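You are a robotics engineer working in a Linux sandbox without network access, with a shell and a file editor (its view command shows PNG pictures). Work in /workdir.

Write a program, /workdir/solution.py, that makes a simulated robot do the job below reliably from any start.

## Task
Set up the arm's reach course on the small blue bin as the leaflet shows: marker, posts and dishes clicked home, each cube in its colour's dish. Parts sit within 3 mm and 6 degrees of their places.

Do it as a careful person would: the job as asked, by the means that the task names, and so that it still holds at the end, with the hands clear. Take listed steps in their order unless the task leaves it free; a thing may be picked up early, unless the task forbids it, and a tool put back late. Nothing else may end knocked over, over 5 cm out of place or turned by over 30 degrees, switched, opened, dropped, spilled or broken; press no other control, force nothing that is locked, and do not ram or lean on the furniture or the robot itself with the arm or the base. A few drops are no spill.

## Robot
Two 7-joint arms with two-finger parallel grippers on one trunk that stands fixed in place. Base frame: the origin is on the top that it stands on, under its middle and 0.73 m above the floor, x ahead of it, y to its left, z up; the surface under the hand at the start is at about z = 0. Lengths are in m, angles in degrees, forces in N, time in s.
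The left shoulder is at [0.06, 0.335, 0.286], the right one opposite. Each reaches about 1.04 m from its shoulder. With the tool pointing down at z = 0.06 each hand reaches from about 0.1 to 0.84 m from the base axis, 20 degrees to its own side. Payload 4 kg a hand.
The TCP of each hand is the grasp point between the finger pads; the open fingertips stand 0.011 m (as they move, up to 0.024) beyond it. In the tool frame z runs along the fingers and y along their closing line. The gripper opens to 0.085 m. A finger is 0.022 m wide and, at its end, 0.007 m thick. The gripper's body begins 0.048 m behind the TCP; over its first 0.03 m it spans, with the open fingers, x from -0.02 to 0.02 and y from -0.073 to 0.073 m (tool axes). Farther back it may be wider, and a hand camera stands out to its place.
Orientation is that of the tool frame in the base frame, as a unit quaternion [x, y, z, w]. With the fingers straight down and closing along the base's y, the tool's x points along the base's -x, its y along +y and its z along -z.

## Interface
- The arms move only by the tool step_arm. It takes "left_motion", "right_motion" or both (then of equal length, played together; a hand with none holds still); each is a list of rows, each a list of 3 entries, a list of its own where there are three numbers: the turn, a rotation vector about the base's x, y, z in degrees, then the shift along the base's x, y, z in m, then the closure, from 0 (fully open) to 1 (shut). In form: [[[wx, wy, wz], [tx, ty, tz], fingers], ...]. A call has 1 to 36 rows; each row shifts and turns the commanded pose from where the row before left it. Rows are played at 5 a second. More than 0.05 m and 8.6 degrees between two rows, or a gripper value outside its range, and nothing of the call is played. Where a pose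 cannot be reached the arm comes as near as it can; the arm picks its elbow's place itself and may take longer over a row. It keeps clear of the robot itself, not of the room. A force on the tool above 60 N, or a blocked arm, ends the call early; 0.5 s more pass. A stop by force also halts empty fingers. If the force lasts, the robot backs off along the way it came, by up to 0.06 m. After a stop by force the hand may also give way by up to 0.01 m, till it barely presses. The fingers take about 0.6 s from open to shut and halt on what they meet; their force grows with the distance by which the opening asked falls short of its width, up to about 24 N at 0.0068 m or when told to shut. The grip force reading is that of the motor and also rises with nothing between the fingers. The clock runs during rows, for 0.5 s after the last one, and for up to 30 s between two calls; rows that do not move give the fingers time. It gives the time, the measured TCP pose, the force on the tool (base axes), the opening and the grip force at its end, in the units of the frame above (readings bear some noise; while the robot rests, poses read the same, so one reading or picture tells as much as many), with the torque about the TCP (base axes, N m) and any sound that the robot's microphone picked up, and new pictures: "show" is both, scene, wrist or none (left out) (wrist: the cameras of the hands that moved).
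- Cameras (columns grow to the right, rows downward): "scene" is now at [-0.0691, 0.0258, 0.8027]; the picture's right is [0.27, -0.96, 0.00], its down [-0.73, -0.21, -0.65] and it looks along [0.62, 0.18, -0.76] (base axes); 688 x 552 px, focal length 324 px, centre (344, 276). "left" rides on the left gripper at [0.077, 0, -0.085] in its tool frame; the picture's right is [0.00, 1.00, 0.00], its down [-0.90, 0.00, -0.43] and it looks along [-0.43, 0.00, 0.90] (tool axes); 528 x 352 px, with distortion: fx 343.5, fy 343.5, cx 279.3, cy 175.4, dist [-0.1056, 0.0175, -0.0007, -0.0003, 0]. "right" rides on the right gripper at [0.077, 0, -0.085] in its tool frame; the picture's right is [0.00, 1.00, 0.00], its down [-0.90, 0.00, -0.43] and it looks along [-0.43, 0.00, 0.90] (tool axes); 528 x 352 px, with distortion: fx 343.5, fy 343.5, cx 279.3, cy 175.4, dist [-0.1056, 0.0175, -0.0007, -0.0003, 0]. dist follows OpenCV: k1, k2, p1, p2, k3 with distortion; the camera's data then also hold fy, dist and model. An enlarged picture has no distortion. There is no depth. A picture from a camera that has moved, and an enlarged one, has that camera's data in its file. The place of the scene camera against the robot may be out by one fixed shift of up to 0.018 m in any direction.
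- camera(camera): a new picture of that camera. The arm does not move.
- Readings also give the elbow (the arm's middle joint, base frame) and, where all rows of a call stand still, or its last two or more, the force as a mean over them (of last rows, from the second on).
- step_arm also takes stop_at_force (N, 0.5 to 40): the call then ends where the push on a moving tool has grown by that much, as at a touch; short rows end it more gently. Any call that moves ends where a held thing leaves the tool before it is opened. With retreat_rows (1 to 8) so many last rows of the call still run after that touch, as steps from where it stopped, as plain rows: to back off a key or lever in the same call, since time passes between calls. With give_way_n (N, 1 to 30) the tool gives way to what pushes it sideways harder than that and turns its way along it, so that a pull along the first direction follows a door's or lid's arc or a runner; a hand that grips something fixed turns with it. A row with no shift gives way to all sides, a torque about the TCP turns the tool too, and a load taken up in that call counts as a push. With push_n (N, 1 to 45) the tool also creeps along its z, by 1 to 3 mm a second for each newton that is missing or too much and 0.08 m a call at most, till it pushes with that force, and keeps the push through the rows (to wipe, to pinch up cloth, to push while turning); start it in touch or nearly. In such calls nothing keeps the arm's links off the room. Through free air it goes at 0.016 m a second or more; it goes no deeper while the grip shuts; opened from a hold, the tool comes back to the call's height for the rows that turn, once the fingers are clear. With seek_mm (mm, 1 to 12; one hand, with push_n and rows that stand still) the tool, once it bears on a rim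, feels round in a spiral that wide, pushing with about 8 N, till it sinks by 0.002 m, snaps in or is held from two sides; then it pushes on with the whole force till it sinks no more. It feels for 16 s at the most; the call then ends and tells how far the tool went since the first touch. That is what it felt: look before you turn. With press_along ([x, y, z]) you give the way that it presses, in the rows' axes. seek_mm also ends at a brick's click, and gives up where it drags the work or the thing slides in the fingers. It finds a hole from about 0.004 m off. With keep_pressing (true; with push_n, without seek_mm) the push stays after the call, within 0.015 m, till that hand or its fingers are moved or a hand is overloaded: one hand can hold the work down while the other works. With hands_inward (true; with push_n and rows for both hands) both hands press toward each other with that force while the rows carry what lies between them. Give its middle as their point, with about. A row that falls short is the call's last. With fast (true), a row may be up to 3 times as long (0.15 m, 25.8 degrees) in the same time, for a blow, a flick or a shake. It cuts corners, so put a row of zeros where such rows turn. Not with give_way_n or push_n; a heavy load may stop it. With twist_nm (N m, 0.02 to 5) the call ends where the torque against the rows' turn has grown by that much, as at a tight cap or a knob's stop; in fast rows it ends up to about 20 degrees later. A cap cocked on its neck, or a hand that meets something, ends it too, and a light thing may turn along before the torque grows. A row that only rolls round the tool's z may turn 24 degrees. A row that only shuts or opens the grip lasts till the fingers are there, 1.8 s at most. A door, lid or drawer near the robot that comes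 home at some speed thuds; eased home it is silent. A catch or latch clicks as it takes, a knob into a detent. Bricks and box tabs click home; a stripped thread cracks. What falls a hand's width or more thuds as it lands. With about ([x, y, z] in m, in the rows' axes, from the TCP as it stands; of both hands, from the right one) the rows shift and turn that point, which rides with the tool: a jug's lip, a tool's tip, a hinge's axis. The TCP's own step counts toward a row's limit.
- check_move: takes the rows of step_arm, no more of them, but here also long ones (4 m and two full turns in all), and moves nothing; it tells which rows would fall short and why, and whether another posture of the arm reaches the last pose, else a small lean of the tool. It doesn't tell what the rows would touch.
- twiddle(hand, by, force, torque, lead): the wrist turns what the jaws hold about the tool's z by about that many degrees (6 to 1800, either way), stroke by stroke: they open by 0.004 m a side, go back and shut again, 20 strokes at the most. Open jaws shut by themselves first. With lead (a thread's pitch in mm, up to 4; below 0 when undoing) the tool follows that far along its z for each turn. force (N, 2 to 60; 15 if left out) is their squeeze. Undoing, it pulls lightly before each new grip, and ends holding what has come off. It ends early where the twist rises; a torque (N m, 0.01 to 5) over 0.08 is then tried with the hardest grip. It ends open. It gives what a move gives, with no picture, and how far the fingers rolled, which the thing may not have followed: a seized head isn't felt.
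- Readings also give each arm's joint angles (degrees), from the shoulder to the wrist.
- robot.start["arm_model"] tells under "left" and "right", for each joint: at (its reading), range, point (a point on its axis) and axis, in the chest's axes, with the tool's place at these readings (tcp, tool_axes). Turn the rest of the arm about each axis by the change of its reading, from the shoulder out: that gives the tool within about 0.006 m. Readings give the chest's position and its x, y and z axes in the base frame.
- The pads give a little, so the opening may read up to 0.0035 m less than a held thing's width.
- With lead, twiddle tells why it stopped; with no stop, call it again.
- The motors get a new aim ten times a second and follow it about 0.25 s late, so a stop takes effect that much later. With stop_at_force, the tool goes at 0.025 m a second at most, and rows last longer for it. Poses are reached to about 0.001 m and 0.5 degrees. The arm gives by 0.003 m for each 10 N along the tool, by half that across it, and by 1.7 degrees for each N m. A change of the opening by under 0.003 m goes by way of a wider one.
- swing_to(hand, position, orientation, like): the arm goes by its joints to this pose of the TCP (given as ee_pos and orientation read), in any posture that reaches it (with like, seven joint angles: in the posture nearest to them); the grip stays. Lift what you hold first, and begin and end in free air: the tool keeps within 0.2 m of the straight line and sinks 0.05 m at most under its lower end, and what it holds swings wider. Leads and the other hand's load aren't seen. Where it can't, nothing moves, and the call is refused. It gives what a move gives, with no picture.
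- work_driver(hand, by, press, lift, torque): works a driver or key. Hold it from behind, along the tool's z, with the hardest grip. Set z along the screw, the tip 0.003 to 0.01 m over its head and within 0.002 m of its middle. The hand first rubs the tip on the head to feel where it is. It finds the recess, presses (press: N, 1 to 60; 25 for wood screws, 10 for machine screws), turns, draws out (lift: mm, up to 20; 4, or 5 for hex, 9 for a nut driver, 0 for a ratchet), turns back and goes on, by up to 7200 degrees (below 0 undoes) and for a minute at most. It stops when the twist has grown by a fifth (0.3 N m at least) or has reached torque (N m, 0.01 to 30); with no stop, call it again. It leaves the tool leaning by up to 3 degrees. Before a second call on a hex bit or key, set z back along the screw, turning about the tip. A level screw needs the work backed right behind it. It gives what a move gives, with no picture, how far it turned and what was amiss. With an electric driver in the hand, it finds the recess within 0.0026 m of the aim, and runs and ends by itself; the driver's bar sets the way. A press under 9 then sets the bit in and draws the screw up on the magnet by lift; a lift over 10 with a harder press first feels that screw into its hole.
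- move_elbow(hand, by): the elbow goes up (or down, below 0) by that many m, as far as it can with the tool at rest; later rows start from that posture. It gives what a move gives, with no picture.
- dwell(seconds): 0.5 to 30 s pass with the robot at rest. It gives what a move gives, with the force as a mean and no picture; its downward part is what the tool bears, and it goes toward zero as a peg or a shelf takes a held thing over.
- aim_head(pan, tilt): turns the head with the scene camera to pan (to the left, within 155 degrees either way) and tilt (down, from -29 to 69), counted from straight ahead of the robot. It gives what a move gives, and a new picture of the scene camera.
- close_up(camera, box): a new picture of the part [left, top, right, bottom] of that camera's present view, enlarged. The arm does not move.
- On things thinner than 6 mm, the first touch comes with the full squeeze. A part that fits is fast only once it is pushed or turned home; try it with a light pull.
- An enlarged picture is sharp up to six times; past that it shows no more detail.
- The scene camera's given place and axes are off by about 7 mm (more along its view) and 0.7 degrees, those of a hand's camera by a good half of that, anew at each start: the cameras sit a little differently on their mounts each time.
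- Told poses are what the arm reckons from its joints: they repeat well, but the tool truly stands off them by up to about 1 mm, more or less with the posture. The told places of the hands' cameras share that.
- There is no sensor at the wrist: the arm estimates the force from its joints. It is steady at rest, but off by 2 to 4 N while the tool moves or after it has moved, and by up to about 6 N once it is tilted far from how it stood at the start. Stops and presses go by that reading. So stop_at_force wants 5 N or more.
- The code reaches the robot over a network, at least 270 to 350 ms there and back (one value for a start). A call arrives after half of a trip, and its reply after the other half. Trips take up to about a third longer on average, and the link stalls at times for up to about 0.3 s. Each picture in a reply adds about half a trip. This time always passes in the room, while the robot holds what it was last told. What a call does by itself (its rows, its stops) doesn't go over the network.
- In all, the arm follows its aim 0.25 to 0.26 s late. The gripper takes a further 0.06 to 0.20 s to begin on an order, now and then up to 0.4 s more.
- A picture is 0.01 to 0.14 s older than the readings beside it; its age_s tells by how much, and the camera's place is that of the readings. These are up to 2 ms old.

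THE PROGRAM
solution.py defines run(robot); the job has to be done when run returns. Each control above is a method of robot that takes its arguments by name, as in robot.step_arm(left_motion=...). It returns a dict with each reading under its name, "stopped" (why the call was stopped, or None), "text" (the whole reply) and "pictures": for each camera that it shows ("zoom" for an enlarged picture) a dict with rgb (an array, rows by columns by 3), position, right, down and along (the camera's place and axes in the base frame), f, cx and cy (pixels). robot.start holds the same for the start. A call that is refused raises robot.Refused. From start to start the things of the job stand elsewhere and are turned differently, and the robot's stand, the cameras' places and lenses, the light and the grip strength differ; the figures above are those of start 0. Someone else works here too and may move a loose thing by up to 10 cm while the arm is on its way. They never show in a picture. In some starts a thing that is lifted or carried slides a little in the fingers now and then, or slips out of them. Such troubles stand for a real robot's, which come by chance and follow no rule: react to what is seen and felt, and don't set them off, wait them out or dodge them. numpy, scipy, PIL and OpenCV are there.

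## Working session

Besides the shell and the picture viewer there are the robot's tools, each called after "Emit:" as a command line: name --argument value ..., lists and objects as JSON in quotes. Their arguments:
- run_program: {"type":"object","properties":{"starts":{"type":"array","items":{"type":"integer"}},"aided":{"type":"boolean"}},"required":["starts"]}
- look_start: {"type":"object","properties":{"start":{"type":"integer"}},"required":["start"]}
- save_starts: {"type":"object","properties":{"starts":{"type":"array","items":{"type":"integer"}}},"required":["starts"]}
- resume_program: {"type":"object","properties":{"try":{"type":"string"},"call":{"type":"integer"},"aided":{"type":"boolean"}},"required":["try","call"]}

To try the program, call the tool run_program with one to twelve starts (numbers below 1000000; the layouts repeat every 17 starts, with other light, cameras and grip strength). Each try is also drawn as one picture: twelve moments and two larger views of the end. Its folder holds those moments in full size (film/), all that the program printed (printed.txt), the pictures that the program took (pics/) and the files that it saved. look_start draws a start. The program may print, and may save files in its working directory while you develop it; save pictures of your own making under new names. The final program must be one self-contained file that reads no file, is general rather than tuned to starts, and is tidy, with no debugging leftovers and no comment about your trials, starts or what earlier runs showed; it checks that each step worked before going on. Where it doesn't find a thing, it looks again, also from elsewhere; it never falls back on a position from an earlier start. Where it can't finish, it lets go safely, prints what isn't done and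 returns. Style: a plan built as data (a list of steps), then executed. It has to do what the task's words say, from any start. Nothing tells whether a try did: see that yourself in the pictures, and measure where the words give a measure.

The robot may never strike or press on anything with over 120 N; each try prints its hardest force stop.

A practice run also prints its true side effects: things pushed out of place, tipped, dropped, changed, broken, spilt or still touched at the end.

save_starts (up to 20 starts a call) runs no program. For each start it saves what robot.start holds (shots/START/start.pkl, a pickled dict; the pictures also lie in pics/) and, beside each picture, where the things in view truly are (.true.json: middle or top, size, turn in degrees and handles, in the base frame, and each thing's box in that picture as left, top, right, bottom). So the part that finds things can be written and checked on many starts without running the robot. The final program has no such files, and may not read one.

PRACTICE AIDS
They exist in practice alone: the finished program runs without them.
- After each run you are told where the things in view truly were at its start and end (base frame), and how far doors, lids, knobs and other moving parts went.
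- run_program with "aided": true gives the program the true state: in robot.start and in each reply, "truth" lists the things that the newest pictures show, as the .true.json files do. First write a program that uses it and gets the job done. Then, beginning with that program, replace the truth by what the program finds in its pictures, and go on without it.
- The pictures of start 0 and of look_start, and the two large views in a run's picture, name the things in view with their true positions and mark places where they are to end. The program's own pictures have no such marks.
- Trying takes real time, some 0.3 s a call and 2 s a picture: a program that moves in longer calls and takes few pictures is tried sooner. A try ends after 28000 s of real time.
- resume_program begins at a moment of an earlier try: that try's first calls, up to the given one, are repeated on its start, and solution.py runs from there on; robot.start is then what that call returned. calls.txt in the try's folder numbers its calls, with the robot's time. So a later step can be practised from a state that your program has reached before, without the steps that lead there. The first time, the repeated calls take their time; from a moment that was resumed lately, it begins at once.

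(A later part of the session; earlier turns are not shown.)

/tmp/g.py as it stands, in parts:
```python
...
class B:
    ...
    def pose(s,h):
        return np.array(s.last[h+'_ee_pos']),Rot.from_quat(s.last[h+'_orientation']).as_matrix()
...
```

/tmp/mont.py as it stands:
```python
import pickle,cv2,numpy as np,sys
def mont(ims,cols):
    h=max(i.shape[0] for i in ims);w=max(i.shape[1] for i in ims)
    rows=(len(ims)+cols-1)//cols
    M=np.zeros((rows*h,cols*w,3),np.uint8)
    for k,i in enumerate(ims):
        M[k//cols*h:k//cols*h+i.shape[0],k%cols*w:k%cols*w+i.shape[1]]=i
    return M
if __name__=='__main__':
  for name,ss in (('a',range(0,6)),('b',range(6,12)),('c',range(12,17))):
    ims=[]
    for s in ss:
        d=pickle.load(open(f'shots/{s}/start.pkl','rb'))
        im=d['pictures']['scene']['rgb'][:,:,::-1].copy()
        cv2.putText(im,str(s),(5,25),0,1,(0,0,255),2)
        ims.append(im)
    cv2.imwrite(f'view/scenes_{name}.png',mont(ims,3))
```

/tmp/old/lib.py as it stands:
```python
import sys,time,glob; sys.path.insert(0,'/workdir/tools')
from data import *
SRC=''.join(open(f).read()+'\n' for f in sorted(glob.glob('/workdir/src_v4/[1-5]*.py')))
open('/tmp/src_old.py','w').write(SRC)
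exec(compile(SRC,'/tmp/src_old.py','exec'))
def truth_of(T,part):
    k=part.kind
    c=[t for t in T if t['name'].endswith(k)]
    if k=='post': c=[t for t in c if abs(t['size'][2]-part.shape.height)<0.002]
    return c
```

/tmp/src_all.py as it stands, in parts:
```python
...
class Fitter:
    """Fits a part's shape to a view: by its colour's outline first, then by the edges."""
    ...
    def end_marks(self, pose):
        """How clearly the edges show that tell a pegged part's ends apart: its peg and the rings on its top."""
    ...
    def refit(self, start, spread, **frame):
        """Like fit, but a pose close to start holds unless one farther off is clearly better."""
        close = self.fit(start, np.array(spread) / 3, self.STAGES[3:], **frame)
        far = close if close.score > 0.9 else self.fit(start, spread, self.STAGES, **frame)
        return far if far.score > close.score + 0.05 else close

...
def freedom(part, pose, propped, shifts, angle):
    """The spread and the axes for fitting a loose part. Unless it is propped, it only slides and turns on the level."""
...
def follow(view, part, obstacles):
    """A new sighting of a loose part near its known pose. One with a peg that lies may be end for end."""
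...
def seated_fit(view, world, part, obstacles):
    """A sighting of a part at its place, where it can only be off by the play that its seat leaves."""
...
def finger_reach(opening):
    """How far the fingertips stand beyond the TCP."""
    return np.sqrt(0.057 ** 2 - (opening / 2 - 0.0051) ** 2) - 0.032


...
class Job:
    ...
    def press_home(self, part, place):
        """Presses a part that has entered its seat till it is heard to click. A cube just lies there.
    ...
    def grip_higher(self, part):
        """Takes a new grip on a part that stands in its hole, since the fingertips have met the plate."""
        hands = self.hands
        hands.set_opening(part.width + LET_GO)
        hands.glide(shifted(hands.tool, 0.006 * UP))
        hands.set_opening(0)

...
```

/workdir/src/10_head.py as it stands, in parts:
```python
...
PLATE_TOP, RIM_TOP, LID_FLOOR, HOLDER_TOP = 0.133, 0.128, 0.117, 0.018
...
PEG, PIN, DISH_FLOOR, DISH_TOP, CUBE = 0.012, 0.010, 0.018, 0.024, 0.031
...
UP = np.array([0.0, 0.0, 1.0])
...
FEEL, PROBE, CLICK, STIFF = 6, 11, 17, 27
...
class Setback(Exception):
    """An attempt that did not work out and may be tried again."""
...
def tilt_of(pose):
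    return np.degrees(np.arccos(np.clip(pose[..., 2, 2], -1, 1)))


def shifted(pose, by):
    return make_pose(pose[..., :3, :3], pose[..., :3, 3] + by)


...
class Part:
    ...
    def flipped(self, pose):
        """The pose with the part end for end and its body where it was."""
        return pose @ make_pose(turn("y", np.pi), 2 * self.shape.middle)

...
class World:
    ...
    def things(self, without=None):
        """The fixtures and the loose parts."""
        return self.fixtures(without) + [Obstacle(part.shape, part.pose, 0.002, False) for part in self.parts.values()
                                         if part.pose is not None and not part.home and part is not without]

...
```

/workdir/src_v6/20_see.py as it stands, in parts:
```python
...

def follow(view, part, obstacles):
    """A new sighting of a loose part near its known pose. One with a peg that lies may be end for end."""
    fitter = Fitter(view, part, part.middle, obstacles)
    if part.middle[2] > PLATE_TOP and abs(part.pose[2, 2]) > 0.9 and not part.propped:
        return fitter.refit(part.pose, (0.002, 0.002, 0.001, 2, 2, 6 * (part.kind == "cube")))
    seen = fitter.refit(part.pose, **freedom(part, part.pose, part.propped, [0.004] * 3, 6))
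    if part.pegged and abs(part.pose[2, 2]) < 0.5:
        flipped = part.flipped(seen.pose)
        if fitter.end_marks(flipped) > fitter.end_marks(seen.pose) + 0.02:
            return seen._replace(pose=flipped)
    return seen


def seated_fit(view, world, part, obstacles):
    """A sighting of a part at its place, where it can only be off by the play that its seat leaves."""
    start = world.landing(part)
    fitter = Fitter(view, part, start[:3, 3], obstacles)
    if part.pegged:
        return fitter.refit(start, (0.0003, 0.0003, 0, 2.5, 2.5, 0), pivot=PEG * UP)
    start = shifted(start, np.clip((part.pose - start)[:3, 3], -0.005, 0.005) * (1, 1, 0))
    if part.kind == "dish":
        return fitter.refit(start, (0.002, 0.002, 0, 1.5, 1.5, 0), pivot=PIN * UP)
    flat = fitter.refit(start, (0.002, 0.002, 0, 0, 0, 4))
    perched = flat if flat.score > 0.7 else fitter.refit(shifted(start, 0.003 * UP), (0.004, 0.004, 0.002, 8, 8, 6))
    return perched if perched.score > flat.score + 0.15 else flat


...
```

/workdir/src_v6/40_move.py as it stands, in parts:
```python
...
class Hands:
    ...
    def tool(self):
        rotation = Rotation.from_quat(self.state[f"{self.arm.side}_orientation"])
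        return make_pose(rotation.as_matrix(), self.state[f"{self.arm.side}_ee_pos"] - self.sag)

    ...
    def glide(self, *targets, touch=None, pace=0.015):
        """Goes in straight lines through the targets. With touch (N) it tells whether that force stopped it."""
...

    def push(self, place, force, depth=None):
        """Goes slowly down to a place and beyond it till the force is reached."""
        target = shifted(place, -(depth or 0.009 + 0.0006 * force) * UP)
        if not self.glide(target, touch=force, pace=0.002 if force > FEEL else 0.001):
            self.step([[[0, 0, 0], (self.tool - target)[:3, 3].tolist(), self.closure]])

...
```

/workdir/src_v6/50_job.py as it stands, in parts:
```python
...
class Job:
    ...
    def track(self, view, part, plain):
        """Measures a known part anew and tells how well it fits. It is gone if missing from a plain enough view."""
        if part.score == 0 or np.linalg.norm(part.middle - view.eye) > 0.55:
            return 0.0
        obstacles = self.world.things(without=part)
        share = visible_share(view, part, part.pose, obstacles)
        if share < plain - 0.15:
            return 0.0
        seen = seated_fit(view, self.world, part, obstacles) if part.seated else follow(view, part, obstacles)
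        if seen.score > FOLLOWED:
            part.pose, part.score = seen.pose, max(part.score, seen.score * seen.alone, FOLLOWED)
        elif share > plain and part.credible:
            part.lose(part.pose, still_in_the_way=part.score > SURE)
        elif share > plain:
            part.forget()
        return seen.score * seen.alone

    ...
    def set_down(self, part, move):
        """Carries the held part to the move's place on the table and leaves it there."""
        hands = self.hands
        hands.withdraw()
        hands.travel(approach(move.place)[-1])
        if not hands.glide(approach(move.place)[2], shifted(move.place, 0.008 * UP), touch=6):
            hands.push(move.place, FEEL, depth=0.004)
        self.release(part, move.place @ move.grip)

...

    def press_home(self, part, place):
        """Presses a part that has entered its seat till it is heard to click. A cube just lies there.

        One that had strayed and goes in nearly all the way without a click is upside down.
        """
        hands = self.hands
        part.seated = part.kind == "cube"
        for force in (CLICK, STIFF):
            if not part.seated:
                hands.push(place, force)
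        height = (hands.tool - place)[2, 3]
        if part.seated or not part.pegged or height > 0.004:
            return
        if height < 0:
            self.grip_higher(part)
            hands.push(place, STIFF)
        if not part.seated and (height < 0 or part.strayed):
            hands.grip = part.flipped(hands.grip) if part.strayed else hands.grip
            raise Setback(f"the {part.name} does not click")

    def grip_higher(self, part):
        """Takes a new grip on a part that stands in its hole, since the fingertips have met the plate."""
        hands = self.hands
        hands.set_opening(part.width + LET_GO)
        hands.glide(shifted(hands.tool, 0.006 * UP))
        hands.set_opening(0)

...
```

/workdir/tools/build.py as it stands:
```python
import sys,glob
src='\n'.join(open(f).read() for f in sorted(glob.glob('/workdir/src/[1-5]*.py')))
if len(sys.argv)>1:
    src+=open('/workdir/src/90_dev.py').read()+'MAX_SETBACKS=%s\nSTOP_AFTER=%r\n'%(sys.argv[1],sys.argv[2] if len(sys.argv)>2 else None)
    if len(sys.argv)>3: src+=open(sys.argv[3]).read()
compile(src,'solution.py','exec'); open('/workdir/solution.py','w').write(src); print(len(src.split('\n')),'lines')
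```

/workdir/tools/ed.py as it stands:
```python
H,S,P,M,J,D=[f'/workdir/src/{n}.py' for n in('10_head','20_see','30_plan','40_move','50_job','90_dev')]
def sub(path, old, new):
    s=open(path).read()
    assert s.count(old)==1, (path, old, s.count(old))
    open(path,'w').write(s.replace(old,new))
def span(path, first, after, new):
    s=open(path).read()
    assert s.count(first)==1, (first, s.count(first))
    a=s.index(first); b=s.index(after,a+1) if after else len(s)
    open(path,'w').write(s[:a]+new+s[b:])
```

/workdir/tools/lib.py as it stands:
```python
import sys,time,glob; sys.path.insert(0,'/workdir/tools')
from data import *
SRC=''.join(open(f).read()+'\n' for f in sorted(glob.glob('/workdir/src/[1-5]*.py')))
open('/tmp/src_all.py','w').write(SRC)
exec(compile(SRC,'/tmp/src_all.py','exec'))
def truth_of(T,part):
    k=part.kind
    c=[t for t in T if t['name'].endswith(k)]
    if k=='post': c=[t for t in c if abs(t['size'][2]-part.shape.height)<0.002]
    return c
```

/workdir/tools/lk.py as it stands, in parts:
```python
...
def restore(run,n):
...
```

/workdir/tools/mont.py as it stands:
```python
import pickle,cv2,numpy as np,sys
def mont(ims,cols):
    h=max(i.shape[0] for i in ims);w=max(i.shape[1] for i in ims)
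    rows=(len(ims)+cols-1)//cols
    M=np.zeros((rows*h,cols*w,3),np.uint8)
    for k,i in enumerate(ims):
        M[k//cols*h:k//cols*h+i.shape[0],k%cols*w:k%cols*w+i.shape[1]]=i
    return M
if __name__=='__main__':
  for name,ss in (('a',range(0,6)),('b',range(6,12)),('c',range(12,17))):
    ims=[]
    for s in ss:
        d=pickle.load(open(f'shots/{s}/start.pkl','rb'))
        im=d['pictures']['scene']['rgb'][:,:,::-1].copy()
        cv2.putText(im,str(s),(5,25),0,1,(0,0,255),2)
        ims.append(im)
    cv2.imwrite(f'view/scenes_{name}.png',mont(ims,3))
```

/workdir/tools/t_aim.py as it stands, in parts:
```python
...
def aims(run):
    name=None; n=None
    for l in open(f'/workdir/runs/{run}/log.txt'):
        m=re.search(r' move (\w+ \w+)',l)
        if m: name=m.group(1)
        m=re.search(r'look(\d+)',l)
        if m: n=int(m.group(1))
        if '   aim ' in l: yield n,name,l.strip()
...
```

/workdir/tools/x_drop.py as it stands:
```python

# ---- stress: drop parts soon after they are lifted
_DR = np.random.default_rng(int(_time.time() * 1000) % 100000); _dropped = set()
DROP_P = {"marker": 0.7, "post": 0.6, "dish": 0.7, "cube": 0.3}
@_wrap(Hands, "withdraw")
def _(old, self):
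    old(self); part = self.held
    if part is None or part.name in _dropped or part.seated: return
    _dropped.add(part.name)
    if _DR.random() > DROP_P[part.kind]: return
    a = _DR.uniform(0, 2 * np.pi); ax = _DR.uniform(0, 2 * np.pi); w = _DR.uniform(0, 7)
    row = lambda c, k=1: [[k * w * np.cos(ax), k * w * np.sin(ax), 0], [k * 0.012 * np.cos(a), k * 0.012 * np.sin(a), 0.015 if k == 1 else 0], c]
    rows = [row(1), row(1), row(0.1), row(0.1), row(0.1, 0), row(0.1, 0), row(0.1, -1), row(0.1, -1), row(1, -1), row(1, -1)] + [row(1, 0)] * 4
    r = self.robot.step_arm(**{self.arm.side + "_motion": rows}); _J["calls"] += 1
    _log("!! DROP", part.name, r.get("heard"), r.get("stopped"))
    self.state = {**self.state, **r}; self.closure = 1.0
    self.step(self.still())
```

Emit:
run_program --starts '[27,28,47,32]'

```text
start 27: the program ran to its end; ended at 673 s after 312 calls; force stops 0; side effects: none; picture: runs/016_start27/film.png
truly, at the start (base frame, m): target cube middle [0.788, 0.491, 0.016], turned -87.0 degrees; target cube middle [0.676, 0.476, 0.016], turned 131.0 degrees; target cube middle [0.727, 0.514, 0.016], turned 151.0 degrees; target cube middle [0.516, 0.675, 0.016], turned 0.0 degrees; start marker middle [0.439, 0.032, 0.016], turned 130.0 degrees; target post middle [0.371, 0.104, 0.025], turned -127.0 degrees; target dish middle [0.702, 0.377, 0.012], turned 66.0 degrees; target post middle [0.44, 0.115, 0.038], turned 39.0 degrees; target dish middle [0.606, 0.512, 0.012], turned 145.0 degrees; target post middle [0.332, 0.251, 0.045], turned 39.0 degrees; target dish middle [0.431, 0.552, 0.012], turned 30.0 degrees; target post middle [0.404, 0.16, 0.052], turned 39.0 degrees; target dish middle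 [0.8, 0.402, 0.012], turned -42.0 degrees; course leaflet middle [0.207, 0.597, 0.133], turned 59.0 degrees; peg plate middle [0.522, 0.298, 0.125], turned 45.0 degrees; small bin lid middle [0.52, 0.301, 0.119], turned 45.0 degrees
truly, at the end (base frame, m): target cube middle [0.519, 0.235, 0.194], turned -134.0 degrees; target cube middle [0.549, 0.332, 0.209], turned 135.0 degrees; target cube middle [0.454, 0.3, 0.223], turned 45.0 degrees; target cube middle [0.453, 0.364, 0.237], turned -45.0 degrees; start marker middle [0.615, 0.267, 0.136], turned -56.0 degrees; target post middle [0.519, 0.235, 0.146], turned -111.0 degrees; target dish middle [0.519, 0.235, 0.173], turned 25.0 degrees; target post middle [0.55, 0.331, 0.153], turned 39.0 degrees; target dish middle [0.55, 0.331, 0.187], turned 116.0 degrees; target post middle [0.454, 0.3, 0.16], turned 38.0 degrees; target dish middle [0.454, 0.3, 0.201], turned 31.0 degrees; target post middle [0.453, 0.364, 0.167], turned 96.0 degrees; target dish middle [0.453, 0.364, 0.215], turned 22.0 degrees; course leaflet middle [0.207, 0.597, 0.133], turned 59.0 degrees
put in the pink dish: the pink dish slipped out of the fingers
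The course is set up.

start 28: the program ran to its end; ended at 636 s after 312 calls; force stops 0; side effects: none; picture: runs/016_start28/film.png
truly, at the start (base frame, m): target cube middle [0.895, 0.275, 0.016], turned -130.0 degrees; target cube middle [0.572, 0.476, 0.016], turned -172.0 degrees; target cube middle [0.838, 0.379, 0.016], turned 118.0 degrees; target cube middle [0.694, 0.53, 0.016], turned 137.0 degrees; start marker middle [0.254, 0.291, 0.015], turned -133.0 degrees; target post middle [0.432, 0.386, 0.025], turned -156.0 degrees; target dish middle [0.734, 0.418, 0.012], turned 38.0 degrees; target post middle [0.447, 0.102, 0.038], turned 35.0 degrees; target dish middle [0.809, 0.268, 0.012], turned 131.0 degrees; target post middle [0.347, 0.244, 0.045], turned 35.0 degrees; target dish middle [0.631, 0.433, 0.012], turned 155.0 degrees; target post middle [0.414, 0.149, 0.052], turned 35.0 degrees; post holder middle [0.414, 0.149, 0.009], turned 35.0 degrees; peg plate middle [0.592, 0.228, 0.125], turned 45.0 degrees; small bin lid middle [0.59, 0.23, 0.119], turned 45.0 degrees; small bin middle [0.59, 0.23, 0.063], turned 45.0 degrees
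truly, at the end (base frame, m): target cube middle [0.589, 0.162, 0.194], turned -135.0 degrees; target cube middle [0.62, 0.259, 0.209], turned 45.0 degrees; target cube middle [0.523, 0.226, 0.223], turned 135.0 degrees; target cube middle [0.523, 0.291, 0.237], turned 135.0 degrees; start marker middle [0.686, 0.194, 0.136], turned -43.0 degrees; target post middle [0.59, 0.162, 0.146], turned -156.0 degrees; target dish middle [0.59, 0.162, 0.173], turned 9.0 degrees; target post middle [0.621, 0.258, 0.153], turned 36.0 degrees; target dish middle [0.62, 0.258, 0.187], turned 146.0 degrees; target post middle [0.525, 0.226, 0.16], turned 20.0 degrees; target dish middle [0.524, 0.226, 0.201], turned 111.0 degrees; target post middle [0.523, 0.291, 0.167], turned 80.0 degrees; target dish middle [0.523, 0.291, 0.215], turned 34.0 degrees; course leaflet middle [0.363, 0.568, 0.133], turned 30.0 degrees
The course is set up.

start 47: the program ran to its end; ended at 620 s after 303 calls; force stops 0; side effects: none; picture: runs/016_start47/film.png
truly, at the start (base frame, m): target cube middle [0.71, 0.541, 0.016], turned -86.0 degrees; target cube middle [0.573, 0.558, 0.016], turned 31.0 degrees; start marker middle [0.373, -0.007, 0.015], turned -109.0 degrees; target post middle [0.436, 0.185, 0.025], turned -81.0 degrees; target dish middle [0.879, 0.39, 0.012], turned 116.0 degrees; target post middle [0.482, 0.052, 0.038], turned 47.0 degrees; target dish middle [0.72, 0.433, 0.012], turned 58.0 degrees; target post middle [0.355, 0.171, 0.045], turned 47.0 degrees; target dish middle [0.473, 0.432, 0.012], turned -165.0 degrees; target post middle [0.439, 0.092, 0.052], turned 47.0 degrees; target dish middle [0.661, 0.486, 0.012],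 turned -148.0 degrees; post holder middle [0.439, 0.092, 0.009], turned 47.0 degrees; peg plate middle [0.592, 0.228, 0.125], turned 45.0 degrees; small bin lid middle [0.59, 0.23, 0.119], turned 45.0 degrees; small bin middle [0.59, 0.23, 0.063], turned 45.0 degrees; course leaflet middle [0.381, 0.566, 0.133], turned 44.0 degrees
truly, at the end (base frame, m): target cube middle [0.592, 0.163, 0.194], turned -135.0 degrees; target cube middle [0.624, 0.26, 0.209], turned -135.0 degrees; target cube middle [0.527, 0.229, 0.223], turned 135.0 degrees; target cube middle [0.526, 0.294, 0.237], turned 46.0 degrees; start marker middle [0.688, 0.196, 0.136], turned -124.0 degrees; target post middle [0.593, 0.164, 0.146], turned -96.0 degrees; target dish middle [0.593, 0.164, 0.173], turned 70.0 degrees; target post middle [0.623, 0.261, 0.153], turned 62.0 degrees; target dish middle [0.623, 0.26, 0.187], turned 59.0 degrees; target post middle [0.528, 0.229, 0.16], turned 32.0 degrees; target dish middle [0.529, 0.229, 0.201], turned -180.0 degrees; target post middle [0.526, 0.294, 0.167], turned 77.0 degrees; target dish middle [0.527, 0.294, 0.215], turned -148.0 degrees; course leaflet middle [0.381, 0.566, 0.133], turned 44.0 degrees
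The course is set up.

start 32: the program ran to its end; ended at 686 s after 334 calls; force stops 0; side effects: none; picture: runs/016_start32/film.png
truly, at the start (base frame, m): target cube middle [0.905, 0.327, 0.016], turned -173.0 degrees; target cube middle [0.652, 0.541, 0.016], turned 22.0 degrees; target cube middle [0.804, 0.35, 0.016], turned 2.0 degrees; target cube middle [0.639, 0.47, 0.016], turned -67.0 degrees; start marker middle [0.555, 0.056, 0.015], turned 131.0 degrees; target post middle [0.333, 0.251, 0.025], turned 96.0 degrees; target dish middle [0.698, 0.411, 0.012], turned 57.0 degrees; target post middle [0.494, 0.03, 0.038], turned 45.0 degrees; target dish middle [0.848, 0.251, 0.012], turned 94.0 degrees; target post middle [0.371, 0.153, 0.045], turned 45.0 degrees; target dish middle [0.501, 0.495, 0.012], turned -176.0 degrees; target post middle [0.453, 0.071, 0.052], turned 45.0 degrees; target dish middle [0.729, 0.331, 0.012], turned 42.0 degrees; course leaflet middle [0.339, 0.571, 0.133], turned 44.0 degrees; post holder middle [0.453, 0.071, 0.009], turned 45.0 degrees; peg plate middle [0.592, 0.228, 0.125], turned 45.0 degrees
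truly, at the end (base frame, m): target cube middle [0.591, 0.163, 0.195], turned 135.0 degrees; target cube middle [0.622, 0.26, 0.209], turned -45.0 degrees; target cube middle [0.527, 0.227, 0.223], turned -45.0 degrees; target cube middle [0.525, 0.29, 0.237], turned -45.0 degrees; start marker middle [0.687, 0.193, 0.136], turned 146.0 degrees; target post middle [0.591, 0.162, 0.146], turned 67.0 degrees; target dish middle [0.592, 0.162, 0.173], turned 12.0 degrees; target post middle [0.622, 0.258, 0.153], turned 91.0 degrees; target dish middle [0.622, 0.258, 0.187], turned 79.0 degrees; target post middle [0.526, 0.227, 0.16], turned 175.0 degrees; target dish middle [0.526, 0.227, 0.201], turned 139.0 degrees; target post middle [0.525, 0.291, 0.167], turned 90.0 degrees; target dish middle [0.526, 0.291, 0.215], turned 42.0 degrees; course leaflet middle [0.339, 0.571, 0.133], turned 44.0 degrees
put in the orange post: the orange post slipped out of the fingers
put in the orange post: the orange post slipped out of the fingers
The course is set up.
```

```bash
cd /workdir; OMP_NUM_THREADS=1 python3 tools/summ.py 016; ls runs/016_start27 | grep -v look
```

```text
## 016_start27 t  663.3 looks 95 moves 15 side 1 probes 22 slidelooks 1 replan 0 lost 1 
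    start marker |   97.5  move start marker left lean50 cost2.7 spare16 SIDE [ 0.32 -0.08  0.04] tilt 90->0 cpu23
    pink dish |  466.4 !! SETBACK the pink dish slipped out of the fingers
## 016_start28 t  629.8 looks 95 moves 14 side 0 probes 22 slidelooks 0 replan 0 lost 0 
    find the leaflet's stand |   15.8    swing posture differs [-26.  -0. -22.  78.   5. 106. -75.] [-39.   0. -34.  78.   5. 106. -75.]
## 016_start32 t  680.1 looks 100 moves 16 side 1 probes 23 slidelooks 1 replan 0 lost 2 
    orange post |  204.6 !! SETBACK the orange post slipped out of the fingers
    orange post |  246.2    REGRIP 
    orange post |  249.8 !! SETBACK the orange post slipped out of the fingers
    orange post |  270.0  move orange post left lean70 cost3.6 spare16 SIDE [0.32 0.06 0.05] tilt 90->0 cpu32
## 016_start47 t  610.3 looks 90 moves 14 side 1 probes 23 slidelooks 0 replan 0 lost 0 
    find the leaflet's stand |   15.9    swing posture differs [-20.   2.   0.  72.  -0. 106.  65.] [ -3.   2.  18.  72.  -1. 106.  66.]
    orange cube |  489.6  move orange cube left lean-31 cost3.1 spare22 SIDE [0.8  0.45 0.03] tilt 0->0 cpu31
calls.txt
film
film.png
log.txt
pics
printed.txt
solution.py
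```

View /workdir/runs/016_start32/film.png

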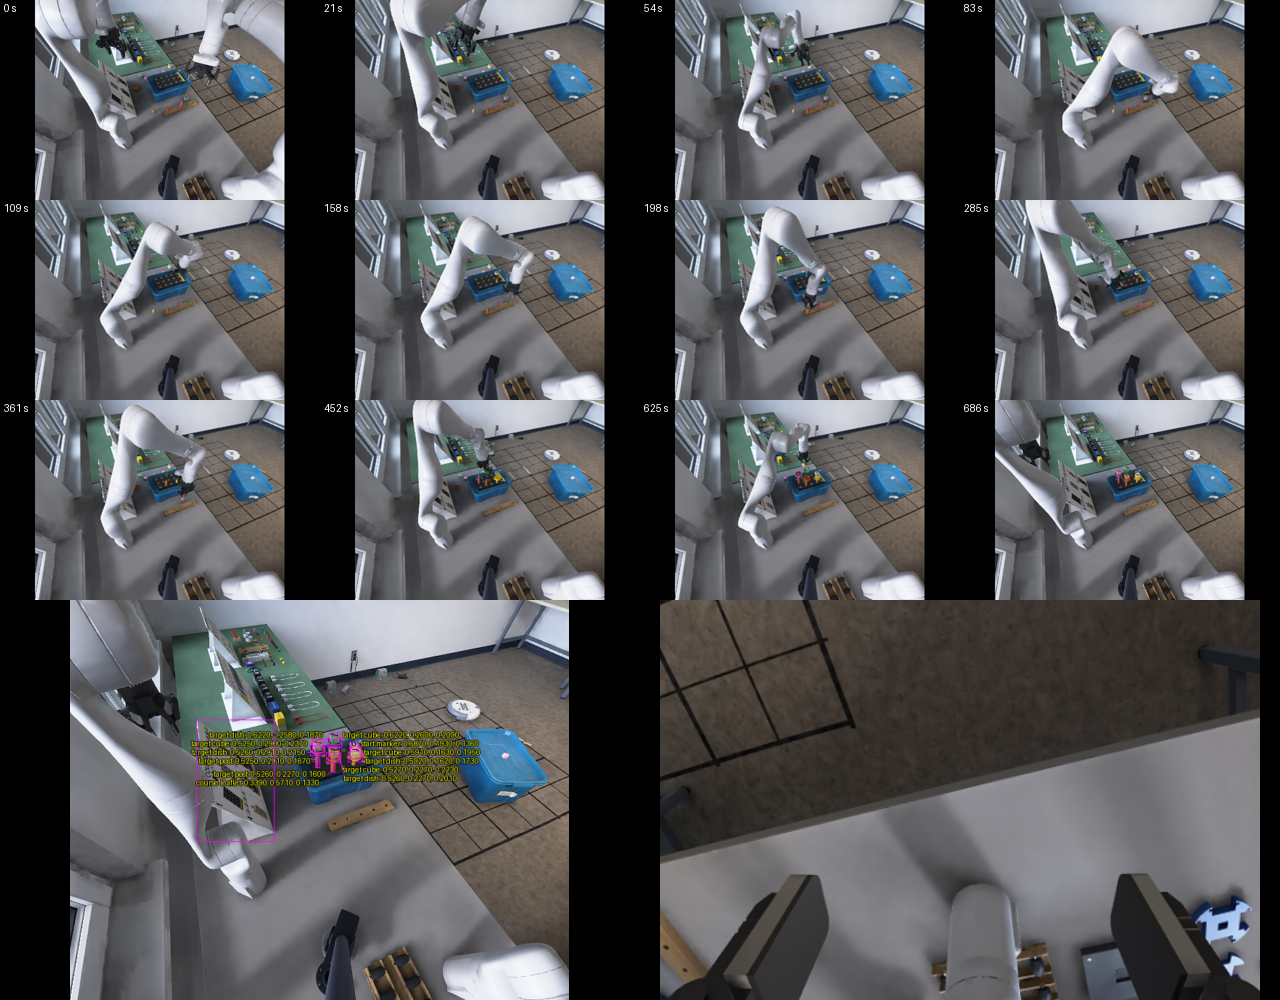

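```bash
cd /workdir; awk '$1>190 && $1<330' runs/016_start32/log.txt | cut -c1-220
```

```text
 193.5   look026 #85
 193.5    aim ok s0.85 at[0.371, 0.153, 0.045] tilt0.0 moved [0.4, 0.4, 0.0]
 197.9   look027 #87
 197.9    aim ok s0.85 at[0.37, 0.153, 0.045] tilt0.0 moved [-0.6, 0.0, 0.0]
 201.6    closed 0.0147 32.3 [0.7, 0.3, 1.1]
 201.6   look028 #90
 201.6    noted [0.73, 0.7] [-0.5, -0.1, -0.0] 
 204.6    LOST orange post score0.85
 204.6 !! SETBACK the orange post slipped out of the fingers
 210.6   look029 #95
 210.6  move orange post left lean-10 cost0.4 spare16  cpu21
 217.3   look030 #98
 217.3    aim ok s0.85 at[0.378, 0.153, 0.045] tilt0.0 moved [-1.8, 1.5, 0.0]
 221.7   look031 #100
 221.7    aim ok s0.85 at[0.376, 0.154, 0.045] tilt0.0 moved [-2.4, 1.2, 0.0]
 225.5    closed 0.0147 31.9 [1.7, -0.1, -0.4]
 225.5   look032 #103
 225.5    noted [0.65, 0.62] [1.4, 0.0, 0.0] 
 230.9   look033 #106
 230.9    plate True 8 [0.3, 0.2, 0.0] -0.04 z0.1330
 235.5   look034 #108
 235.5    plate True 6 [-0.1, -0.1, 0.0] -0.00 z0.1330
 241.0    pushed 17 - before [0.1, -0.2] vs landing [0.3, 0.0, -0.1] 
 243.1    pushed 17 - before [0.4, -0.1] vs landing [0.6, -0.1, -0.1] 
 246.2    pushed 27 - before [0.6, -0.2] vs landing [2.1, -1.7, -1.6] 
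 246.2    REGRIP 
 249.8    LOST orange post score0.85
 249.8 !! SETBACK the orange post slipped out of the fingers
 257.9   look035 #119
 270.0   look036 #121
 270.0  move orange post left lean70 cost3.6 spare16 SIDE [0.32 0.06 0.05] tilt 90->0 cpu32
 277.5   look037 #124
 277.5    aim ok s0.95 at[0.492, 0.251, 0.14] tilt90.0 moved [0.2, -0.1, 0.0]
 282.1   look038 #126
 282.1    aim ok s0.95 at[0.493, 0.251, 0.14] tilt90.0 moved [0.4, -0.1, 0.0]
 286.0    closed 0.0147 31.8 [-1.2, -0.7, 2.2]
 309.5  move orange post left lean10 cost0.7 spare16  cpu34
 318.0   look039 #139
 318.0    aim ok s0.95 at[0.316, 0.036, 0.039] tilt0.0 moved [0.2, -0.5, 0.0]
 322.3   look040 #141
 322.3    aim ok s0.95 at[0.316, 0.036, 0.039] tilt0.0 moved [0.2, -0.1, 0.0]
 326.1    closed 0.0147 32.4 [-0.4, 1.2, 0.0]
 326.1   look041 #144
 326.1    noted [0.83, 0.81] [-0.3, 0.0, 0.0] 
```

```bash
cd /workdir; OMP_NUM_THREADS=1 python3 tools/lk.py view/a.png 3 1.5 016_start32 28 29 30 31 32 33 34 35 36; sed -n 100,120p runs/016_start32/calls.txt | cut -c1-260
```

```text
100 222.0 s camera
101 224.1 s step_arm
102 225.5 s step_arm
103 225.8 s camera
104 228.3 s step_arm
105 230.9 s swing_to
106 231.2 s camera
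107 235.5 s step_arm
108 235.8 s camera
109 237.4 s step_arm
110 241.0 s step_arm
111 243.1 s step_arm
112 246.2 s step_arm
113 247.4 s step_arm
114 248.4 s step_arm
115 249.8 s step_arm
116 251.5 s step_arm
117 253.9 s step_arm
118 257.9 s swing_to
119 258.2 s camera
120 270.0 s swing_to
```

View /workdir/view/a.png

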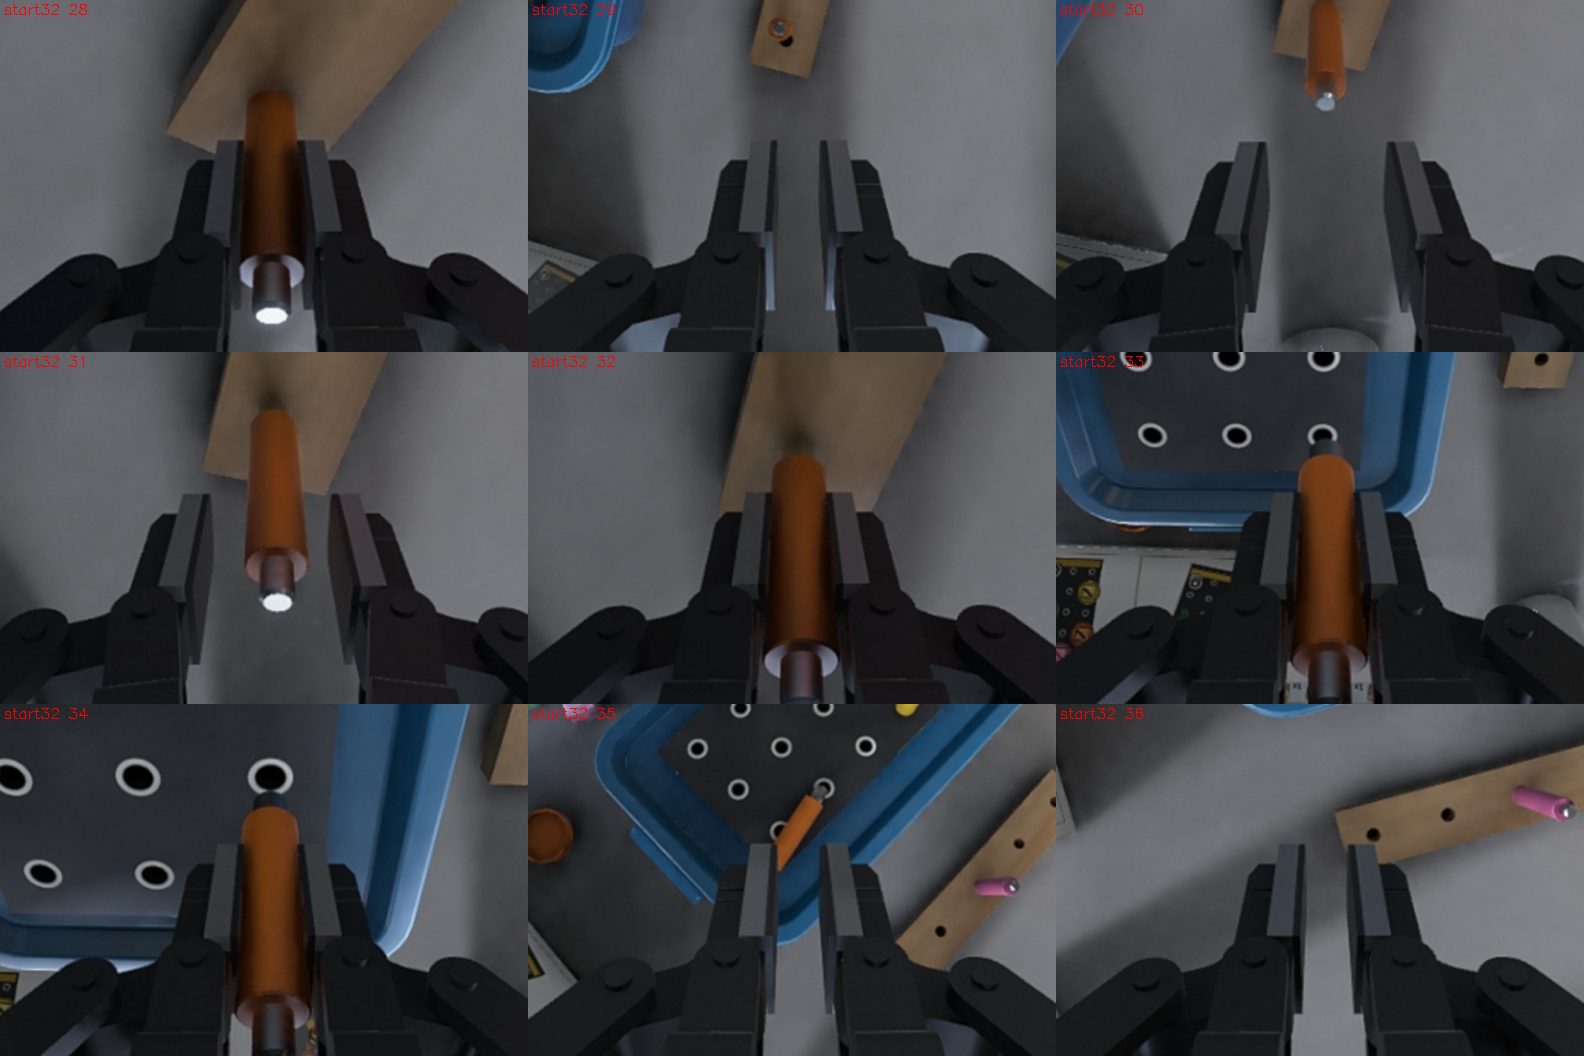

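```bash
cd /workdir; cat > tools/t_sunk.py <<'EOF'
import sys,re; sys.path.insert(0,'/workdir/tools')
from t_aim import *
for run in sys.argv[1:]:
    out=[]
    for n,name,l in aims(run):
        J,d=restore(run,n); W=J.world; p=W.parts[name]
        if p.pose is None or not p.pegged or tilt_of(p.pose)>10 or not 0.003<p.pose[2,3]<0.02: continue
        f=Fitter(d['view'],p,p.middle,W.things(without=p)); r=[]
        for dz in (0,PEG):
            st=shifted(p.pose,dz*UP); e=d['view'].eye
            st=shifted(p.pose,(e-p.middle)*dz/(e-p.middle)[2])
            s=f.refit(st,**freedom(p,st,False,[0.004]*3,6)); r.append('%.2f/%.2f'%(s.score,f.end_marks(s.pose)))
        out.append('%d%s %s'%(n,name[0],' '.join(r)))
    print(run,' | '.join(out),flush=True)
EOF
OMP_NUM_THREADS=1 python3 tools/t_sunk.py 016_start32 016_start27 016_start28 016_start47 014_start33 014_start41 014_start48 014_start71 013_start30 013_start42
```

```text
016_start32 20g 0.96/0.00 0.68/0.42 | 21g 0.86/0.00 0.37/0.34 | 26o 0.84/0.00 0.51/0.30 | 27o 0.81/0.00 0.38/0.31 | 30o 0.75/0.00 0.78/0.37 | 31o 0.72/0.00 0.84/0.34 | 45p 0.97/0.00 0.77/0.43 | 46p 0.88/0.00 0.57/0.38
016_start27 24g 0.94/0.00 0.74/0.46 | 25g 0.90/0.00 0.39/0.29 | 30o 0.93/0.00 0.61/0.24 | 31o 0.91/0.00 0.33/0.11 | 36p 0.91/0.00 0.80/0.39 | 37p 0.85/0.00 0.63/0.29
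016_start28 24g 0.91/0.00 0.82/0.00 | 25g 0.79/0.00 0.34/0.47 | 30o 0.97/0.00 0.72/0.00 | 31o 0.89/0.00 0.70/0.00 | 36p 0.91/0.00 0.76/0.44 | 37p 0.97/0.00 0.57/0.41
016_start47 22g 0.93/0.00 0.73/0.41 | 23g 0.80/0.00 0.38/0.26 | 28o 0.90/0.00 0.57/0.37 | 29o 0.85/0.00 0.37/0.23 | 34p 0.95/0.00 0.73/0.40 | 35p 0.89/0.00 0.62/0.38
014_start33 21g 0.92/0.00 0.68/0.30 | 22g 0.95/0.00 0.38/0.19 | 27o 0.92/0.00 0.65/0.24 | 28o 0.90/0.00 0.35/0.10 | 33p 0.92/0.00 0.73/0.26 | 34p 0.97/0.00 0.53/0.26
014_start41 31g 0.94/0.00 0.69/0.00 | 32g 0.63/0.00 0.34/0.21 | 37o 0.91/0.00 0.73/0.00 | 38o 0.89/0.00 0.57/0.22 | 45p 0.93/0.00 0.84/0.00 | 46p 0.88/0.00 0.60/0.38
014_start48 58g 0.92/0.00 0.43/0.16 | 59g 0.92/0.00 0.36/0.12 | 64o 0.85/0.00 0.69/0.00 | 65o 0.90/0.00 0.66/0.00 | 70p 0.97/0.00 0.84/0.00 | 71p 0.92/0.00 0.70/0.00
014_start71 24g 0.93/0.00 0.68/0.50 | 25g 0.84/0.00 0.36/0.40 | 30o 0.94/0.00 0.81/0.47 | 31o 0.88/0.00 0.41/0.30 | 36p 0.94/0.00 0.76/0.43 | 37p 0.92/0.00 0.66/0.40
013_start30 30g 0.96/0.00 0.75/0.42 | 31g 0.85/0.00 0.42/0.29 | 36o 0.92/0.00 0.67/0.39 | 37o 0.88/0.00 0.39/0.24 | 42p 0.94/0.00 0.78/0.42 | 43p 0.85/0.00 0.60/0.40
013_start42 28g 0.90/0.00 0.78/0.45 | 29g 0.89/0.00 0.41/0.31 | 34o 0.94/0.00 0.68/0.29 | 35o 0.87/0.00 0.38/0.23 | 40p 0.91/0.00 0.77/0.42 | 41p 0.85/0.00 0.57/0.32
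```

```bash
cd /workdir; cat > /tmp/e10.py <<'EOF'
import sys; sys.path.insert(0,'/workdir/tools')
from ed import *
span(S,'def follow(view','def seated_fit(','''def follow(view, world, part, obstacles):
    """A new sighting of a loose part near its known pose.

    One with a peg may be end for end where it lies, and in a hole or on top of the board where it stands.
    """
    fitter, floor = Fitter(view, part, part.middle, obstacles), world.floor(part.middle)
    upright = part.pose[2, 2] > 0.9 and not part.propped
    leeway = freedom(part, part.pose, part.propped, [0.004] * 3, 6)
    if upright and floor == PLATE_TOP:
        leeway = dict(spread=(0.002, 0.002, 0.001, 2, 2, 6 * (part.kind == "cube")))
    seen = fitter.refit(part.pose, **leeway)
    if part.pegged and upright and floor in (HOLDER_TOP, PLATE_TOP):
        sight, rise = view.eye - part.middle, np.copysign(PEG, floor - PEG / 2 - part.pose[2, 3])
        other = fitter.refit(shifted(seen.pose, sight * rise / sight[2]), **leeway)
        return other if other.score > seen.score + 0.02 else seen
    if part.pegged and abs(part.pose[2, 2]) < 0.5:
        if fitter.end_marks(part.flipped(seen.pose)) > fitter.end_marks(seen.pose) + 0.02:
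            return seen._replace(pose=part.flipped(seen.pose))
    return seen


''')
sub(J,'''        seen = seated_fit(view, self.world, part, obstacles) if part.seated else follow(view, part, obstacles)
''','''        seen = (seated_fit if part.seated else follow)(view, self.world, part, obstacles)
''')
span(J,'    def press_home(','    def grip_higher(','''    def press_home(self, part, place):
        """Presses a part that has entered its seat till it is heard to click. A cube just lies there."""
        hands = self.hands
        short = (hands.tool - place)[2, 3]
        part.seated = part.kind == "cube"
        for force in (CLICK, STIFF):
            if not part.seated:
                hands.push(place, force)
        if part.seated or not part.pegged or (hands.tool - place)[2, 3] > 0.004:
            return
        if hands.tool[2, 3] - finger_reach(part.width) < PLATE_TOP + 0.003:
            self.grip_higher(part)
            hands.push(place, STIFF)
        if not part.seated:
            on_its_pin = part.kind == "post" and part.strayed and abs(short - (PEG - PIN)) < 0.0015
            hands.grip = part.flipped(hands.grip) if on_its_pin else hands.grip
            raise Setback(f"the {part.name} " + ("is upside down" if on_its_pin else "does not click"))

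''')
sub(J,'hands.push(move.place, FEEL, depth=0.004)','hands.push(move.place, FEEL)')
span(M,'    def push(self, place','        if not self.glide(target','''    def push(self, place, force):
        """Goes slowly down to a place and beyond it till the force is reached."""
        target = shifted(place, -(0.009 + 0.0006 * force) * UP)
''')
EOF
python3 /tmp/e10.py; grep -n "REGRIP" -B5 -A3 runs/01[1-5]*/log.txt | cut -c6-170 | head -60; sed -n '/def push/,/def withdraw/p' src/40_move.py
```

```text
013_start31/log.txt-31- 155.1   look018 #50
013_start31/log.txt-32- 155.1    plate True 2 [-0.2, 0.1, 0.0] -0.01 z0.1330
013_start31/log.txt-33- 161.1    pushed 17 - before [-0.7, 0.4] vs landing [0.2, 0.1, 0.7] 
013_start31/log.txt-34- 163.4    pushed 17 - before [0.1, 0.1] vs landing [0.1, 0.1, 0.6] 
013_start31/log.txt-35- 166.6    pushed 27 - before [0.1, 0.2] vs landing [0.4, 0.3, -1.6] 
013_start31/log.txt:36: 166.6    REGRIP true-est(part axes)[-0.9, 0.1, 13.6] tilt0.6/179
013_start31/log.txt-37- 170.3    closed 0.0312 24.8 [-2.6, -1.1, -0.7]
013_start31/log.txt-38- 173.6    pushed 27 - before [0.3, 0.6] vs landing [1.1, 0.3, 3.3] 
013_start31/log.txt-39- 173.6 !! SETBACK the start marker does not click

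013_start31/log.txt-93- 382.1   look038 #146
013_start31/log.txt-94- 382.1    plate False 0 [0.0, 0.0, 0.0] 0.00 z0.1330
013_start31/log.txt-95- 387.2    pushed 17 - before [0.1, 0.1] vs landing [1.4, 0.7, 9.0] 
013_start31/log.txt-96- 389.5    pushed 17 - before [1.1, 0.5] vs landing [1.1, -0.5, 8.3] 
013_start31/log.txt-97- 393.8    pushed 27 - before [0.8, -0.6] vs landing [4.2, -0.3, -5.2] 
013_start31/log.txt:98: 393.8    REGRIP true-est(part axes)[1.8, -0.2, 11.1] tilt1.5/35
013_start31/log.txt-99- 398.1    closed 0.0096 24.9 [-0.6, -0.7, 7.6]
013_start31/log.txt-100- 401.5    pushed 27 - before [4.0, -0.5] vs landing [2.2, -2.6, -5.0] 
013_start31/log.txt-101- 401.5 !! SETBACK the yellow post does not click

013_start31/log.txt-140- 546.3    pushed 17 - before [1.2, 0.0] vs landing [2.8, 1.4, 6.9] 
013_start31/log.txt-141- 549.5    pushed 27 - before [2.0, 1.1] vs landing [3.3, 0.4, 1.0] 
013_start31/log.txt-142- 554.7    pushed 17 - before [-0.2, -0.6] vs landing [1.4, -1.0, 6.0] 
013_start31/log.txt-143- 557.2    pushed 17 - before [2.3, -0.2] vs landing [0.9, -2.3, 5.1] 
013_start31/log.txt-144- 561.1    pushed 27 - before [2.0, -1.5] vs landing [0.7, -0.8, -5.6] 
013_start31/log.txt:145: 561.1    REGRIP true-est(part axes)[8.8, -0.6, 6.4] tilt1.2/51
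013_start31/log.txt-146- 564.8    closed 0.01 24.5 [0.7, 0.4, 7.2]
013_start31/log.txt-147- 567.9    pushed 27 - before [1.2, 0.1] vs landing [0.1, -2.0, -5.3] 
013_start31/log.txt-148- 567.9 !! SETBACK the yellow post does not click

013_start31/log.txt-167- 633.8   look061 #252
013_start31/log.txt-168- 633.8    plate False 0 [0.0, 0.0, 0.0] 0.00 z0.1330
013_start31/log.txt-169- 638.9    pushed 17 - before [-0.5, 0.1] vs landing [1.5, 0.1, 8.5] 
013_start31/log.txt-170- 641.1    pushed 17 - before [1.2, 0.0] vs landing [0.6, -0.5, 8.4] 
013_start31/log.txt-171- 645.5    pushed 27 - before [0.4, -0.5] vs landing [4.1, 0.0, -6.3] 
013_start31/log.txt:172: 645.5    REGRIP true-est(part axes)[2.1, -0.6, 12.2] tilt1.9/35
013_start31/log.txt-173- 649.2    closed 0.01 24.8 [-1.7, -1.6, 8.9]
013_start31/log.txt-174- 652.3    pushed 27 - before [2.8, -0.6] vs landing [2.3, -2.1, -6.2] 
013_start31/log.txt-175- 652.3 !! SETBACK the yellow post does not click

013_start31/log.txt-189- 709.7   look067 #285
013_start31/log.txt-190- 709.7    plate True 10 [0.4, 0.1, 0.0] 0.04 z0.1330
013_start31/log.txt-191- 715.9    pushed 17 - before [-0.2, -0.5] vs landing [0.9, 0.1, -1.1] 
013_start31/log.txt-192- 718.1    pushed 17 - before [0.7, -0.2] vs landing [0.2, -0.8, -1.8] 
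013_start31/log.txt-193- 721.4    pushed 27 - before [0.1, -1.0] vs landing [0.7, -0.0, -5.5] 
013_start31/log.txt:194: 721.4    REGRIP true-est(part axes)[0.3, 0.3, 6.5] tilt1.4/180
013_start31/log.txt-195- 725.8    closed 0.0148 25.1 [1.3, -2.6, 7.0]
013_start31/log.txt-196- 729.0    pushed 27 - before [0.1, -0.3] vs landing [1.4, 0.1, -5.5] 
013_start31/log.txt-197- 729.0 !! SETBACK the yellow post does not click
    def push(self, place, force):
        """Goes slowly down to a place and beyond it till the force is reached."""
        target = shifted(place, -(0.009 + 0.0006 * force) * UP)
        if not self.glide(target, touch=force, pace=0.002 if force > FEEL else 0.001):
            self.step([[[0, 0, 0], (self.tool - target)[:3, 3].tolist(), self.closure]])

    def withdraw(self):
```

```bash
cd /workdir; cat > /tmp/e11.py <<'EOF'
import sys; sys.path.insert(0,'/workdir/tools')
from ed import *
span(J,'    def press_home(','    def grip_higher(','''    def press_home(self, part, place):
        """Presses a part that has entered its seat till it is heard to click. A cube just lies there.

        A post that had strayed and goes all the way down without a click is taken to be upside down.
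        """
        hands = self.hands
        part.seated = part.kind == "cube"
        for force in (CLICK, STIFF):
            if not part.seated:
                hands.push(place, force)
        if part.seated or not part.pegged or (hands.tool - place)[2, 3] > 0.004:
            return
        if hands.tool[2, 3] - finger_reach(part.width) < PLATE_TOP + 0.003:
            self.grip_higher(part)
            hands.push(place, STIFF)
        if not part.seated:
            if part.kind == "post" and part.strayed:
                hands.grip = part.flipped(hands.grip)
            raise Setback(f"the {part.name} does not click")

''')
EOF
python3 /tmp/e11.py; export OMP_NUM_THREADS=1; python3 tools/t_aim.py 016_start32 016_start27 2>&1 | cut -c1-200; python3 tools/build.py 30 none tools/x_drop.py
```

```text
016_start32 [np.float64(0.69), np.float64(0.79), np.float64(0.81), np.float64(0.84), np.float64(0.84), np.float64(0.85), np.float64(0.85), np.float64(0.85), np.float64(0.86), np.float64(0.86)]
016_start27 [np.float64(0.0), np.float64(0.73), np.float64(0.78), np.float64(0.8), np.float64(0.82), np.float64(0.83), np.float64(0.84), np.float64(0.85), np.float64(0.9), np.float64(0.91)]
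2224 lines
```

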